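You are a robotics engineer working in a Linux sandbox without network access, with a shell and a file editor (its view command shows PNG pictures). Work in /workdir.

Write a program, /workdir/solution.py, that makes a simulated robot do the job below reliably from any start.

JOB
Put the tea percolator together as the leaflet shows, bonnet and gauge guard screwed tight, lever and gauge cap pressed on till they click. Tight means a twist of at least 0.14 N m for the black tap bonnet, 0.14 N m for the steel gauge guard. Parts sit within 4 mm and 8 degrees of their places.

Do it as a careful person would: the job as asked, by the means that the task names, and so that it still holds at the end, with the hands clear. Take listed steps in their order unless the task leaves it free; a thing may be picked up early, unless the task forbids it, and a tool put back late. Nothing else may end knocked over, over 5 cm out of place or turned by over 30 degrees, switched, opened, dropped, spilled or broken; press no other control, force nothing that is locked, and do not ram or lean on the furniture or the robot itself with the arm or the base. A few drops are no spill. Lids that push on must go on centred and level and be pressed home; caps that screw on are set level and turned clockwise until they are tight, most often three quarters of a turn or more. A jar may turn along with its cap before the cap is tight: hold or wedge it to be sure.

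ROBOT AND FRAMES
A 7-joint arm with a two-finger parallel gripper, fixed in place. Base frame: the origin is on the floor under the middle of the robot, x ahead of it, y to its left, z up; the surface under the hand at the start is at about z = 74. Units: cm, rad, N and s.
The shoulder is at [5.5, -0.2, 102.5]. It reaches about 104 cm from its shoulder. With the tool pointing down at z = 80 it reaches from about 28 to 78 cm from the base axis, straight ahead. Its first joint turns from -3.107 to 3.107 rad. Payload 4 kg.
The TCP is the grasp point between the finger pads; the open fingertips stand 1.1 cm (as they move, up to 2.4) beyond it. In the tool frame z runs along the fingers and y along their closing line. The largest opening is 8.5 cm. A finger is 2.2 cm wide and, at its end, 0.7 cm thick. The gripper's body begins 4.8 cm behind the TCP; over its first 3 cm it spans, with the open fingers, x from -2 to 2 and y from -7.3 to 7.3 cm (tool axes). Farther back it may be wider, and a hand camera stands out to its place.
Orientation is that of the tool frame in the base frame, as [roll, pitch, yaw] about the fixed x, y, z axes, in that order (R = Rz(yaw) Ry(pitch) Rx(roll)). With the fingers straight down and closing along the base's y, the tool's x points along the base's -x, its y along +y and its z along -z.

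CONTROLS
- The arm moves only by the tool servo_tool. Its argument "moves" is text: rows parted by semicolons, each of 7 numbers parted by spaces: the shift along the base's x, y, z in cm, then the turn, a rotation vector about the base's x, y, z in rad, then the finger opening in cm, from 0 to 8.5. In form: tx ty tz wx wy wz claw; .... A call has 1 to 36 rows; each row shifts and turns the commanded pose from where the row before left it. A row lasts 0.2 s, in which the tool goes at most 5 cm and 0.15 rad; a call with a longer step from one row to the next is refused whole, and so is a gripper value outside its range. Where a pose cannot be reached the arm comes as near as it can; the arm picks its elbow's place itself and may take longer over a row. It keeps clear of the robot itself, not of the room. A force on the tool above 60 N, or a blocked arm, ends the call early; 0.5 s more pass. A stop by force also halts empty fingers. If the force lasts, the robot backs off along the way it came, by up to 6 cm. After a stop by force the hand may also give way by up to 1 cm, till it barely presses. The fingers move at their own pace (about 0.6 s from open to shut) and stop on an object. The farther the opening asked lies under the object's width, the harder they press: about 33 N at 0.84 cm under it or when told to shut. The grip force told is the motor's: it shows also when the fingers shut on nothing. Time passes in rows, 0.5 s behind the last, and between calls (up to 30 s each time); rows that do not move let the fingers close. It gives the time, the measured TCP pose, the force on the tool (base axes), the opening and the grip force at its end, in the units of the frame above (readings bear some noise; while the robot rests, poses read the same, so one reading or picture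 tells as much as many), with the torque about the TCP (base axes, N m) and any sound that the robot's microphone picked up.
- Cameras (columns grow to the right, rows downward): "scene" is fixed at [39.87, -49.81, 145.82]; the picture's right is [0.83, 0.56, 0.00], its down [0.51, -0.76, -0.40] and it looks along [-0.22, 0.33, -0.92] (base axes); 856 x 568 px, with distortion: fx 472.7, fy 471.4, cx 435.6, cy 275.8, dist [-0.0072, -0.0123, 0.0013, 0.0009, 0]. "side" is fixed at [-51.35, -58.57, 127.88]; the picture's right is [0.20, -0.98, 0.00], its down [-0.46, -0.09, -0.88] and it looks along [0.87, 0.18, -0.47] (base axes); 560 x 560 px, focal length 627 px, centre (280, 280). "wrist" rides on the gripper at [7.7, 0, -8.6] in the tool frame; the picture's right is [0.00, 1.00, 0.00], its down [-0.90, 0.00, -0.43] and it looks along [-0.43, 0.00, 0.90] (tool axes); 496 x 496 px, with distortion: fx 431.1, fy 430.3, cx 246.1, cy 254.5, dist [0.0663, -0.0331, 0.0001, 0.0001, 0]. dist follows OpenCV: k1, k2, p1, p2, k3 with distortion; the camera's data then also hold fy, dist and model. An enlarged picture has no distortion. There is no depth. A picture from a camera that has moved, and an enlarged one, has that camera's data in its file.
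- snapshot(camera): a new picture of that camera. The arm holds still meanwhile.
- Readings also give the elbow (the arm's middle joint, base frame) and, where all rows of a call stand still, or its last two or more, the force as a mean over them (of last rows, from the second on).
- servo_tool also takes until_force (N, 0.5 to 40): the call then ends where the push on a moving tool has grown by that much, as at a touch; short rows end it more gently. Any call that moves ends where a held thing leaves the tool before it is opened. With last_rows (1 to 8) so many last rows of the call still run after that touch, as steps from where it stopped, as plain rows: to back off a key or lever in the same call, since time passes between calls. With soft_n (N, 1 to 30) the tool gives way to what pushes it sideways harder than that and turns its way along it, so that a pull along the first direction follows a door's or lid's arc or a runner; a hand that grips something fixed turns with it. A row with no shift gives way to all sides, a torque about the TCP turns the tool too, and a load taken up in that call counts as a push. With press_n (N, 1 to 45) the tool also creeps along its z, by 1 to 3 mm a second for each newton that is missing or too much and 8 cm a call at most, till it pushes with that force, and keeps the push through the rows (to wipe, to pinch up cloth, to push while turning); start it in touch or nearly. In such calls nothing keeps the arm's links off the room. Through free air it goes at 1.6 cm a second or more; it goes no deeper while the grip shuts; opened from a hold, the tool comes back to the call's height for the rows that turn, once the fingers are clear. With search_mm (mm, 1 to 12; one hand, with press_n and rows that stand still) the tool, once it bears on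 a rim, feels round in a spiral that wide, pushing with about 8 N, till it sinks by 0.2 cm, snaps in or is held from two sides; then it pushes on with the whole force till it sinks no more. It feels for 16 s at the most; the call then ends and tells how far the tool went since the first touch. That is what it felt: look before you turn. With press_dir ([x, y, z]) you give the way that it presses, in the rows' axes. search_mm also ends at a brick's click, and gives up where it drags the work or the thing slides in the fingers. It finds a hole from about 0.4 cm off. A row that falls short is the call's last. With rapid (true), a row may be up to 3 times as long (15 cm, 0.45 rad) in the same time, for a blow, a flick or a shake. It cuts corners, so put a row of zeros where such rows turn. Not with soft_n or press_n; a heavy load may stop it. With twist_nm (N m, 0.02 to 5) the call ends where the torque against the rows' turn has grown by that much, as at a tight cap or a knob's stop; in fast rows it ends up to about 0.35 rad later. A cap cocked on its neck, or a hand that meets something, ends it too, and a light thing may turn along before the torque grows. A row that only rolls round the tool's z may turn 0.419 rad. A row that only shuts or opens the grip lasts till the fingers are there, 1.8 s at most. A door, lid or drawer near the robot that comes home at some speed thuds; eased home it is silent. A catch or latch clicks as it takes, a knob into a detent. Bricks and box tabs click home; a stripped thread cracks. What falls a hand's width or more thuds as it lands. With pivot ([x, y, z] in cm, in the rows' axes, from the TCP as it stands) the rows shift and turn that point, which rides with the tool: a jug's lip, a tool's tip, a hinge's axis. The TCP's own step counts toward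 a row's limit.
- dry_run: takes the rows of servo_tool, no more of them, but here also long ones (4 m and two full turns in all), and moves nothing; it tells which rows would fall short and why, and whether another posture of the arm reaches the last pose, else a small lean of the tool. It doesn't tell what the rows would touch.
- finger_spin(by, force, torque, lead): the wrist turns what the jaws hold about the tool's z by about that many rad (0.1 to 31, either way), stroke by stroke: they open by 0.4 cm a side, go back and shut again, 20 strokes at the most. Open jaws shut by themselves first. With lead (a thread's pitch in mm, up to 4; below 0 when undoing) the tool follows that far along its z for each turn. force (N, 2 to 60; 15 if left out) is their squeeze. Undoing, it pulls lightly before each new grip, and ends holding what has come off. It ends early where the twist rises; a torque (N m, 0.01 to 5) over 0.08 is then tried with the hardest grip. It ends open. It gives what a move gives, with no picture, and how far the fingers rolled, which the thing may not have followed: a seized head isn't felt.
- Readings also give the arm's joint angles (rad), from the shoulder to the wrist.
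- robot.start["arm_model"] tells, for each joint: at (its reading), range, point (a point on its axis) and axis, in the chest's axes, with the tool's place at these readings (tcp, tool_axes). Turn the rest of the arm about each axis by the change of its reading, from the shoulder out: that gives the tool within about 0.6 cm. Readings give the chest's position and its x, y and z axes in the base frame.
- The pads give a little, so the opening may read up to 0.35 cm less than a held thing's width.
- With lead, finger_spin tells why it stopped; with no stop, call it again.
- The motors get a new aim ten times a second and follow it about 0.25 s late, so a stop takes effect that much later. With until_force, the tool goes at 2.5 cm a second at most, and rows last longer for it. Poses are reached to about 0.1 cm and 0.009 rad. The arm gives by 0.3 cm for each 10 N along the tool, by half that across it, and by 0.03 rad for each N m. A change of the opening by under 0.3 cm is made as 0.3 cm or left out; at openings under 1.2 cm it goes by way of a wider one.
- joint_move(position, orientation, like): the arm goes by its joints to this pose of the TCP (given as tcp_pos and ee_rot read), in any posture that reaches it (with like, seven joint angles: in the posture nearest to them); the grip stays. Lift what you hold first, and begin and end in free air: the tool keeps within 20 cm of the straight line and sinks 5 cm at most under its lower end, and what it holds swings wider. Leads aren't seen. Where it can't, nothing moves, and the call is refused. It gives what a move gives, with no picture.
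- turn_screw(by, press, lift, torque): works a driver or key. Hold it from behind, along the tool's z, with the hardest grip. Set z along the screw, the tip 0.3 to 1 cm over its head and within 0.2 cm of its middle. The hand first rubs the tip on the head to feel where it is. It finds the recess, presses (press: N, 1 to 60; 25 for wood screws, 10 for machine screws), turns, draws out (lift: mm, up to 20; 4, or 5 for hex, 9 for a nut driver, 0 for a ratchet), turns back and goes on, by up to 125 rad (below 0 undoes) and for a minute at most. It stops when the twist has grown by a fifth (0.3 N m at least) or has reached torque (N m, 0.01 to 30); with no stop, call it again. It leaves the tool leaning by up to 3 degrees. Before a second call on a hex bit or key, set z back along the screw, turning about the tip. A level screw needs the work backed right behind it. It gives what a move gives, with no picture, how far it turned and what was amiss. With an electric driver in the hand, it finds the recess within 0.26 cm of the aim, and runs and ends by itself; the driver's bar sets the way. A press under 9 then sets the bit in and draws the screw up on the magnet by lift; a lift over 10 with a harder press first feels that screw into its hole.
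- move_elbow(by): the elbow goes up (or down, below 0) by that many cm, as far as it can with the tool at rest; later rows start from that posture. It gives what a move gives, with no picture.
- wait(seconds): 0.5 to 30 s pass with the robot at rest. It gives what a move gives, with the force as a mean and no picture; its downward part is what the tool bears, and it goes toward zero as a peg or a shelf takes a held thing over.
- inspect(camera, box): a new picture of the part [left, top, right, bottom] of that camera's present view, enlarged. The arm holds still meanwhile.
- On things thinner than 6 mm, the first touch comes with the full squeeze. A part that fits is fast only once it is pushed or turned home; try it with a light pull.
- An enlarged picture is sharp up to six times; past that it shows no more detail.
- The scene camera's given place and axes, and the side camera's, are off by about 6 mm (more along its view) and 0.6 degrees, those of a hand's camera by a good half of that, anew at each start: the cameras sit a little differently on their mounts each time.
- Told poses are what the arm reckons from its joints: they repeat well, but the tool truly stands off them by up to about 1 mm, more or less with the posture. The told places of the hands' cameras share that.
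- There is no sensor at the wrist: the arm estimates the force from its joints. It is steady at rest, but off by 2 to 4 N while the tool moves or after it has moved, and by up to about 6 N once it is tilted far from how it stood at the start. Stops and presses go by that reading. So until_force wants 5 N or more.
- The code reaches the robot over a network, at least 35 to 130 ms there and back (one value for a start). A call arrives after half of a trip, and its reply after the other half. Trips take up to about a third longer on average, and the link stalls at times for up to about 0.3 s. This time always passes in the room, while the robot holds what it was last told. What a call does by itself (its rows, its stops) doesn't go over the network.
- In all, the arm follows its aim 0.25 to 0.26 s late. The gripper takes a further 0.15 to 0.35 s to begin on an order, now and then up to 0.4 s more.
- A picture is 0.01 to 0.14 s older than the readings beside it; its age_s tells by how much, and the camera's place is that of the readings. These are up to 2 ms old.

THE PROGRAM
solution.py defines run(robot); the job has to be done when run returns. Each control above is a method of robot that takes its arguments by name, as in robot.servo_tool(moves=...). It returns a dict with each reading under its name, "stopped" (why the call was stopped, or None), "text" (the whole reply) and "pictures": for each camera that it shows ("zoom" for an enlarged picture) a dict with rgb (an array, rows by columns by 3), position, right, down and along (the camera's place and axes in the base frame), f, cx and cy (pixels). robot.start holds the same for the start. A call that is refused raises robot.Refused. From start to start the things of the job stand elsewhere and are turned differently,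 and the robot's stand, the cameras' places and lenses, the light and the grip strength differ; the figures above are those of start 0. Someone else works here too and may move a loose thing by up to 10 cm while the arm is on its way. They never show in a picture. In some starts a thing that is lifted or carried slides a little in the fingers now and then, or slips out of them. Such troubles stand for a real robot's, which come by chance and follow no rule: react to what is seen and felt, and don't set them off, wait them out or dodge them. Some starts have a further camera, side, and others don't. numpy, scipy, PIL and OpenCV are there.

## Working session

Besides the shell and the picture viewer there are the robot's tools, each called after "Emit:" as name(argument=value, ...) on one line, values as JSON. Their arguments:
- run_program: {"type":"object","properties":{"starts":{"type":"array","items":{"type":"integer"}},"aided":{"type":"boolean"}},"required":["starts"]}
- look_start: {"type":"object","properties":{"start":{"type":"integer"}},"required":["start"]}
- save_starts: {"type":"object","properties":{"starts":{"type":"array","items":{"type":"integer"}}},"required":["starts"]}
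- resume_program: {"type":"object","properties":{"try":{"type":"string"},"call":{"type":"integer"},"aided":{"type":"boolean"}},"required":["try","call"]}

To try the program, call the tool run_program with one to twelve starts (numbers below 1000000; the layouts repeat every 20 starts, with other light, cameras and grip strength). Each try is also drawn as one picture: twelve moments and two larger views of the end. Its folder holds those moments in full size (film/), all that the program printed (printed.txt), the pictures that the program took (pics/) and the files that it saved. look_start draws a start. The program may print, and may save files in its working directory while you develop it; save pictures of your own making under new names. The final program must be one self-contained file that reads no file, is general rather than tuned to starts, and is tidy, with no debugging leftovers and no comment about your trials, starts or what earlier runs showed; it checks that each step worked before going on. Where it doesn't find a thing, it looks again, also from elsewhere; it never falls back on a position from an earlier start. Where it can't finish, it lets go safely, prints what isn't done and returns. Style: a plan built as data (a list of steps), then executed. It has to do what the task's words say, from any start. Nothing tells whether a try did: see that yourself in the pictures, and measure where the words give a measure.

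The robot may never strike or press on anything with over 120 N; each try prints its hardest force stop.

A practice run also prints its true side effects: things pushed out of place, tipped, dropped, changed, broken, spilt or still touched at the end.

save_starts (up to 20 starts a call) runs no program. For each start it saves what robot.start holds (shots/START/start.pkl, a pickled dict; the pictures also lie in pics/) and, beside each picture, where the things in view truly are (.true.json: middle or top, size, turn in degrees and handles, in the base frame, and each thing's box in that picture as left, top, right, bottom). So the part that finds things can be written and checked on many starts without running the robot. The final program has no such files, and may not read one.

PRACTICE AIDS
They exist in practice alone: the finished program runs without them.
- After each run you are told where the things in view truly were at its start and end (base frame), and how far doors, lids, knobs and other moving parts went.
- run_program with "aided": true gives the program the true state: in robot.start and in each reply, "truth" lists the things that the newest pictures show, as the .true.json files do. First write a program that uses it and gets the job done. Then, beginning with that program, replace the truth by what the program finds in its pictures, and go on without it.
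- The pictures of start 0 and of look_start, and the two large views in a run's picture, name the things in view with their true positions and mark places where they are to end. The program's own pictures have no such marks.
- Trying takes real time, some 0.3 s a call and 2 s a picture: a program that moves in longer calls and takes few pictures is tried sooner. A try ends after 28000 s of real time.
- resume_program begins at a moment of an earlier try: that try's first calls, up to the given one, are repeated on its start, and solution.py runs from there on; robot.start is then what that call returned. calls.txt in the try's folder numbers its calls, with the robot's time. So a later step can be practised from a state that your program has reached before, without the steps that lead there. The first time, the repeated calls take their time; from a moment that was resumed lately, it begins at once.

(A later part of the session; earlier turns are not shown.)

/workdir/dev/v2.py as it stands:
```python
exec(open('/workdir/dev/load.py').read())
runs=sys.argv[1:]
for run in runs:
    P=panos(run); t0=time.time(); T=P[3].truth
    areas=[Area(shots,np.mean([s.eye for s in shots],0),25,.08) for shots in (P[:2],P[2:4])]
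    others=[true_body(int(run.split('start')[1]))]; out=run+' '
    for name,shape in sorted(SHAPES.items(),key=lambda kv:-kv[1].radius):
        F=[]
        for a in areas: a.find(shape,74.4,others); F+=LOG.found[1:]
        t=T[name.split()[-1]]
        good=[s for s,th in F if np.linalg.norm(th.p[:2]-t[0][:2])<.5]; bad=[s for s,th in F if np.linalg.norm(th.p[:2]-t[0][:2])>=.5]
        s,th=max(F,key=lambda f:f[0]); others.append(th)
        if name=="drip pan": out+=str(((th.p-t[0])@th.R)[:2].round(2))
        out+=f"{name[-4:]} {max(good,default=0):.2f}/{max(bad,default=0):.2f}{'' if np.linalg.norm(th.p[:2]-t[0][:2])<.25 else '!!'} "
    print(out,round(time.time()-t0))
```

Emit:
run_program(starts=[4,8,10,11,12,13,14,15,16,17,18,19], aided=true)

```text
start 4: the program ran to its end; ended at 1026 s after 528 calls; force stops 0; side effects: none; picture: runs/025_start4/film.png
truly, at the start (base frame, cm): tea percolator middle [34.4, -42.7, 85.2], turned -133.0 degrees; white valve cup middle [32.2, -66.1, 75.9], turned -135.0 degrees; brass plunger middle [13.8, -49.1, 77.2], turned -135.0 degrees; orange gauge seal middle [17.6, -80.2, 75.2], turned -135.0 degrees; clear gauge tube middle [9.6, -53.4, 78.7], turned -135.0 degrees; steel riser stem middle [2.0, -61.4, 80.8], turned -135.0 degrees; steel tea basket middle [70.7, -22.4, 76.4], turned 85.0 degrees; steel basket cover middle [61.9, -35.5, 75.7], turned -129.0 degrees; percolator lid middle [52.7, -19.0, 76.8], turned -129.0 degrees; grey drip pan middle [21.6, -61.9, 75.4], turned -135.0 degrees; black tap bonnet middle [26.5, -71.1, 75.8], turned -135.0 degrees; red tap lever middle [22.1, -75.8, 77.5], turned -135.0 degrees; steel gauge guard middle [10.6, -63.6, 78.9], turned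 -135.0 degrees; blue gauge cap middle [5.9, -68.4, 75.9], turned -135.0 degrees
truly, at the end (base frame, cm): tea percolator middle [34.5, -42.7, 85.2], turned -134.0 degrees; white valve cup middle [26.6, -35.1, 85.7], turned -136.0 degrees; brass plunger middle [26.6, -35.1, 87.8], turned -121.0 degrees; orange gauge seal middle [30.9, -39.3, 86.0], turned -105.0 degrees; clear gauge tube middle [30.9, -39.3, 91.1], turned -120.0 degrees; steel riser stem middle [39.5, -47.4, 88.4], turned -105.0 degrees; steel tea basket middle [70.7, -22.5, 76.4], turned 83.0 degrees; steel basket cover middle [61.9, -35.5, 75.7], turned -129.0 degrees; percolator lid middle [52.7, -19.0, 76.8], turned -129.0 degrees; grey drip pan middle [26.6, -35.1, 75.8], turned -134.0 degrees; black tap bonnet middle [26.6, -35.1, 86.6], turned -119.0 degrees; red tap lever middle [26.6, -35.1, 91.1], turned -133.0 degrees; steel gauge guard middle [31.0, -39.3, 89.3], turned -119.0 degrees; blue gauge cap middle [31.0, -39.3, 94.5], turned -120.0 degrees; teal parts tray middle [58.2, -23.4, 74.7], turned -129.0 degrees
SLID seal [-0.03 -0.06 -0.1 ] 3 # 228
SLID seal [-0.12 -0.04 -0.11] 3 # 233
basket the body has been moved # 425
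basket the body has been moved # 465
basket the body has been moved # 505
Not done: basket
real 1234 calls 528 basket [ -5.26 -39.68 -15.1 ] tilt 0 yaw 0 age 0; cover [ -7.96 -24.21 -18.5 ] tilt 0 yaw 0 age 0; lid [ 10.12 -29.69 -21.3 ] tilt 0 yaw 0 age 0;

start 8: the simulator could not run this start; take another

start 10: the program did not end by itself; ended at 23 s after 29 calls; force stops 0; side effects: none; picture: runs/025_start10/film.png
truly, at the start (base frame, cm): tea percolator middle [37.8, -25.1, 85.2], turned -135.0 degrees; white valve cup middle [35.9, -48.4, 75.9], turned -134.0 degrees; brass plunger middle [17.2, -31.8, 77.2], turned -134.0 degrees; orange gauge seal middle [21.7, -62.9, 75.2], turned -134.0 degrees; clear gauge tube middle [13.0, -36.2, 78.7], turned -134.0 degrees; steel riser stem middle [5.6, -44.3, 80.8], turned -134.0 degrees; steel tea basket middle [69.7, -6.9, 76.4], turned 48.0 degrees; steel basket cover middle [62.1, -19.8, 75.7], turned 91.0 degrees; percolator lid middle [55.4, -2.0, 76.8], turned -132.0 degrees; grey drip pan middle [25.2, -44.4, 75.4], turned -134.0 degrees; black tap bonnet middle [30.4, -53.5, 75.8], turned -134.0 degrees; red tap lever middle [26.0, -58.3, 77.5], turned -134.0 degrees; steel gauge guard middle [14.3, -46.4, 78.9], turned -134.0 degrees; blue gauge cap middle [9.7, -51.2, 75.9], turned -134.0 degrees; teal parts tray middle [20.0, -47.0, 75.1], turned -134.0 degrees
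truly, at the end (base frame, cm): tea percolator middle [37.8, -25.1, 85.2], turned -135.0 degrees; white valve cup middle [35.9, -48.4, 75.9], turned -134.0 degrees; brass plunger middle [17.2, -31.8, 77.2], turned -134.0 degrees; orange gauge seal middle [21.7, -62.9, 75.2], turned -134.0 degrees; clear gauge tube middle [13.0, -36.2, 78.7], turned -134.0 degrees; steel riser stem middle [5.6, -44.3, 80.8], turned -134.0 degrees; steel tea basket middle [69.7, -6.9, 76.4], turned 48.0 degrees; steel basket cover middle [62.1, -19.8, 75.7], turned 91.0 degrees; percolator lid middle [55.4, -2.0, 76.8], turned -132.0 degrees; grey drip pan middle [25.2, -44.4, 75.4], turned -134.0 degrees; black tap bonnet middle [30.4, -53.5, 75.8], turned -134.0 degrees; red tap lever middle [26.0, -58.3, 77.5], turned -134.0 degrees; steel gauge guard middle [14.3, -46.4, 78.9], turned -134.0 degrees; blue gauge cap middle [9.7, -51.2, 75.9], turned -134.0 degrees; teal parts tray middle [20.0, -47.0, 75.1], turned -134.0 degrees

start 11: the simulator could not run this start; take another

start 12: the simulator could not run this start; take another

start 13: the simulator could not run this start; take another

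start 14: the program ran to its end; ended at 407 s after 215 calls; force stops 0; side effects: none; picture: runs/025_start14/film.png
truly, at the start (base frame, cm): tea percolator middle [42.7, -0.7, 85.2], turned -89.0 degrees; white valve cup middle [54.5, -19.0, 75.9], turned -90.0 degrees; brass plunger middle [29.5, -20.0, 77.2], turned -90.0 degrees; orange gauge seal middle [54.2, -39.3, 75.2], turned -90.0 degrees; clear gauge tube middle [29.5, -26.0, 78.7], turned -90.0 degrees; steel riser stem middle [29.8, -37.0, 80.8], turned -90.0 degrees; steel tea basket middle [52.5, 34.4, 76.4], turned -88.0 degrees; steel basket cover middle [54.3, 19.7, 75.7], turned -149.0 degrees; percolator lid middle [35.2, 26.8, 76.8], turned -88.0 degrees; grey drip pan middle [44.0, -23.5, 75.4], turned -90.0 degrees; black tap bonnet middle [54.0, -26.5, 75.8], turned -90.0 degrees; red tap lever middle [54.2, -33.0, 77.5], turned -90.0 degrees; steel gauge guard middle [37.5, -32.5, 78.9], turned -90.0 degrees; blue gauge cap middle [37.5, -39.2, 75.9], turned -90.0 degrees
truly, at the end (base frame, cm): tea percolator middle [42.7, -0.7, 85.2], turned -89.0 degrees; white valve cup middle [31.8, -0.8, 85.7], turned -74.0 degrees; brass plunger middle [31.8, -0.8, 87.8], turned -60.0 degrees; orange gauge seal middle [54.2, -39.3, 75.2], turned -90.0 degrees; clear gauge tube middle [29.5, -26.0, 78.7], turned -90.0 degrees; steel riser stem middle [29.8, -37.0, 80.8], turned -90.0 degrees; steel tea basket middle [52.5, 34.4, 76.4], turned -88.0 degrees; steel basket cover middle [54.3, 19.7, 75.7], turned -149.0 degrees; percolator lid middle [35.2, 26.8, 76.8], turned -88.0 degrees; grey drip pan middle [31.8, -0.8, 75.8], turned -90.0 degrees; black tap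 bonnet middle [54.0, -26.5, 75.8], turned -90.0 degrees; red tap lever middle [54.2, -33.0, 77.5], turned -90.0 degrees; steel gauge guard middle [37.5, -32.5, 78.9], turned -90.0 degrees; blue gauge cap middle [37.5, -39.2, 75.9], turned -90.0 degrees; teal parts tray middle [42.0, -29.0, 75.1], turned -90.0 degrees
bonnet something has been moved # 146
bonnet something has been moved # 171
bonnet something has been moved # 197
Not done: bonnet
real 828 calls 215 bonnet [-21.85  25.99 -10.8 ] tilt 0 yaw 0 age 0; lever [-21.93  32.5  -13.6 ] tilt 0 yaw -1.0 age 0; seal [-15.72  38.79 -10.8 ] tilt 0 yaw 0 age 0; guard [  0.85  31.7  -10.4 ] tilt 0 yaw 0 age 0; tube [  8.74  25.07 -12.4 ] tilt 0 yaw 0 age 0; cap [  0.97  38.4  -18.5 ] tilt 0 yaw 0 age 0; stem [20.28 36.07 -7.6 ] tilt 0 yaw 0 age 0; basket [ -3.66 -34.92 -15.1 ] tilt 0 yaw 0 age 0; cover [ -5.2  -20.19 -18.5 ] tilt 0 yaw 0 age 0; lid [ 13.77 -27.63 -21.3 ] tilt 0 yaw 0 age 0;

start 15: the simulator could not run this start; take another

start 16: the program ran to its end; ended at 978 s after 490 calls; force stops 1, the hardest at 60 N; side effects: none; picture: runs/025_start16/film.png
truly, at the start (base frame, cm): tea percolator middle [38.6, -33.6, 85.2], turned -136.0 degrees; white valve cup middle [35.7, -55.5, 75.9], turned -135.0 degrees; brass plunger middle [17.3, -38.5, 77.2], turned -135.0 degrees; orange gauge seal middle [21.2, -69.6, 75.2], turned -135.0 degrees; clear gauge tube middle [13.1, -42.8, 78.7], turned -135.0 degrees; steel riser stem middle [5.5, -50.8, 80.8], turned -135.0 degrees; steel tea basket middle [73.0, -16.1, 76.4], turned -139.0 degrees; steel basket cover middle [62.4, -25.4, 75.7], turned -139.0 degrees; percolator lid middle [56.1, -7.6, 76.8],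 turned -139.0 degrees; grey drip pan middle [25.1, -51.3, 75.4], turned -135.0 degrees; black tap bonnet middle [30.1, -60.4, 75.8], turned -135.0 degrees; red tap lever middle [25.6, -65.2, 77.5], turned -135.0 degrees; steel gauge guard middle [14.2, -53.0, 78.9], turned -135.0 degrees; blue gauge cap middle [9.4, -57.8, 75.9], turned -135.0 degrees; teal parts tray middle [19.8, -53.7, 75.1], turned -135.0 degrees
truly, at the end (base frame, cm): tea percolator middle [38.5, -33.6, 85.2], turned -136.0 degrees; white valve cup middle [30.9, -25.7, 85.7], turned -120.0 degrees; brass plunger middle [30.9, -25.7, 87.8], turned -105.0 degrees; orange gauge seal middle [35.1, -30.1, 86.0], turned -120.0 degrees; clear gauge tube middle [35.3, -30.1, 91.1], turned -105.0 degrees; steel riser stem middle [43.2, -38.7, 88.4], turned -90.0 degrees; steel tea basket middle [43.3, -38.6, 91.5], turned -168.0 degrees; percolator lid middle [43.3, -38.5, 98.1], turned -169.0 degrees; grey drip pan middle [30.9, -25.7, 75.8], turned -136.0 degrees; black tap bonnet middle [30.9, -25.7, 86.6], turned -120.0 degrees; red tap lever middle [30.9, -25.7, 91.1], turned -135.0 degrees; steel gauge guard middle [35.2, -30.1, 89.3], turned -104.0 degrees; blue gauge cap middle [35.2, -30.1, 94.5], turned -120.0 degrees
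real 1196 calls 490 cover [-0.25  0.09  0.  ] tilt 0 yaw 0 age 2;

start 17: the simulator could not run this start; take another

start 18: the program ran to its end; ended at 301 s after 164 calls; force stops 0; side effects: none; picture: runs/025_start18/film.png
truly, at the start (base frame, cm): tea percolator middle [39.5, -11.0, 85.2], turned -90.0 degrees; white valve cup middle [54.4, -28.2, 75.9], turned -88.0 degrees; brass plunger middle [29.5, -30.2, 77.2], turned -88.0 degrees; orange gauge seal middle [54.9, -48.5, 75.2], turned -88.0 degrees; clear gauge tube middle [29.7, -36.2, 78.7], turned -88.0 degrees; steel riser stem middle [30.5, -47.2, 80.8], turned -88.0 degrees; steel tea basket middle [53.0, 26.4, 76.4], turned -91.0 degrees; steel basket cover middle [52.8, 12.4, 75.7], turned -91.0 degrees; percolator lid middle [35.4, 19.7, 76.8], turned -91.0 degrees; grey drip pan middle [44.1, -33.1, 75.4], turned -88.0 degrees; black tap bonnet middle [54.2, -35.7, 75.8], turned -88.0 degrees; red tap lever middle [54.7, -42.2, 77.5], turned -88.0 degrees; steel gauge guard middle [38.0, -42.4, 78.9], turned -88.0 degrees; blue gauge cap middle [38.3, -49.1, 75.9], turned -88.0 degrees; teal parts tray middle [42.4, 19.6, 74.7], turned -91.0 degrees; leaflet middle [86.2, 21.6, 87.3], turned -91.0 degrees
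truly, at the end (base frame, cm): tea percolator middle [39.5, -11.0, 85.2], turned -90.0 degrees; white valve cup middle [54.4, -28.2, 75.9], turned -88.0 degrees; brass plunger middle [29.5, -30.2, 77.2], turned -88.0 degrees; orange gauge seal middle [54.9, -48.5, 75.2], turned -88.0 degrees; clear gauge tube middle [29.7, -36.2, 78.7], turned -88.0 degrees; steel riser stem middle [30.5, -47.2, 80.8], turned -88.0 degrees; steel tea basket middle [53.0, 26.4, 76.4], turned -91.0 degrees; steel basket cover middle [52.8, 12.4, 75.7], turned -91.0 degrees; percolator lid middle [35.4, 19.7, 76.8], turned -91.0 degrees; grey drip pan middle [44.0, -33.2, 75.4], turned -88.0 degrees; black tap bonnet middle [54.2, -35.7, 75.8], turned -88.0 degrees; red tap lever middle [54.7, -42.2, 77.5], turned -88.0 degrees; steel gauge guard middle [38.0, -42.4, 78.9], turned -88.0 degrees; blue gauge cap middle [38.3, -49.1, 75.9], turned -88.0 degrees; teal parts tray middle [42.3, -38.7, 75.1], turned -88.0 degrees
drip pan the body has been moved # 53
drip pan the body has been moved # 97
drip pan the body has been moved # 141
Not done: drip pan
real 770 calls 164 drip pan [-15.5  22.2  -0.4] tilt 0 yaw 2.0 age 0; valve cup [-25.9  17.2  -9.8] tilt 0 yaw 0 age 0; plunger [ -1.   19.2 -10.6] tilt 0 yaw 0 age 0; bonnet [-25.7  24.7 -10.8] tilt 0 yaw 0 age 0; lever [-26.2  31.2 -13.6] tilt 0 yaw 2.0 age 0; seal [-20.3  37.5 -10.8] tilt 0 yaw 0 age 0; guard [ -3.4  31.4 -10.4] tilt 0 yaw 0 age 0; tube [  4.9  25.2 -12.4] tilt 0 yaw 0 age 0; cap [ -3.7  38.1 -18.5] tilt 0 yaw 0 age 0; stem [15.75 36.2  -7.6 ] tilt 0 yaw 0 age 0; basket [ -6.75 -37.4  -15.1 ] tilt 0 yaw 0 age 0; cover [ -6.55 -23.4  -18.5 ] tilt 0 yaw 0 age 0; lid [ 10.85 -30.7  -21.3 ] tilt 0 yaw 0 age 0;

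start 19: the simulator could not run this start; take another
```

```bash
cd /workdir; ls runs | tail -14; for k in 8 10 11; do ls runs/025_start$k 2>/dev/null | tail -4; tail -2 runs/025_start$k/log.txt 2>/dev/null | cut -c1-200; cat runs/025_start$k/printed.txt 2>/dev/null; done; dmesg 2>/dev/null | tail -5; cat /sys/fs/cgroup/memory.events 2>/dev/null; free -m; /usr/bin/time -v python3 dev/v2.py 024_start4 2>&1 | grep -E "Maximum res|Elapsed"
```

```text
024_start8
024_start9
025_start10
025_start11
025_start12
025_start13
025_start14
025_start15
025_start16
025_start17
025_start18
025_start19
025_start4
025_start8
z027.jpg
z028.jpg
z029.jpg
z030.jpg
found lid 0.907 [ 43.888 -12.756  74.398] err [ 0.09 -0.06  0.05] tilt 0
found drip pan 0.894 [ 15.075 -54.432  74.399] err [ 0.07 -0.03 -0.  ] tilt 0
z026.jpg
z027.jpg
z028.jpg
z029.jpg
found stem 0.732 [  5.567 -44.435  74.41 ] err [-0.03 -0.14  0.01] tilt 0
found bonnet 0.881 [ 30.359 -53.614  74.397] err [-0.04 -0.11 -0.14] tilt 0
z026.jpg
z027.jpg
z028.jpg
z029.jpg
found lid 0.829 [51.084 -5.773 74.415] err [ 0.18 -0.17  0.06] tilt 0
found drip pan 0.974 [ 21.588 -47.956  74.39 ] err [-0.01 -0.26 -0.01] tilt 0
               total        used        free      shared  buff/cache   available
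Mem:            3984         364        3492          13         353        3620
Swap:              0           0           0
```

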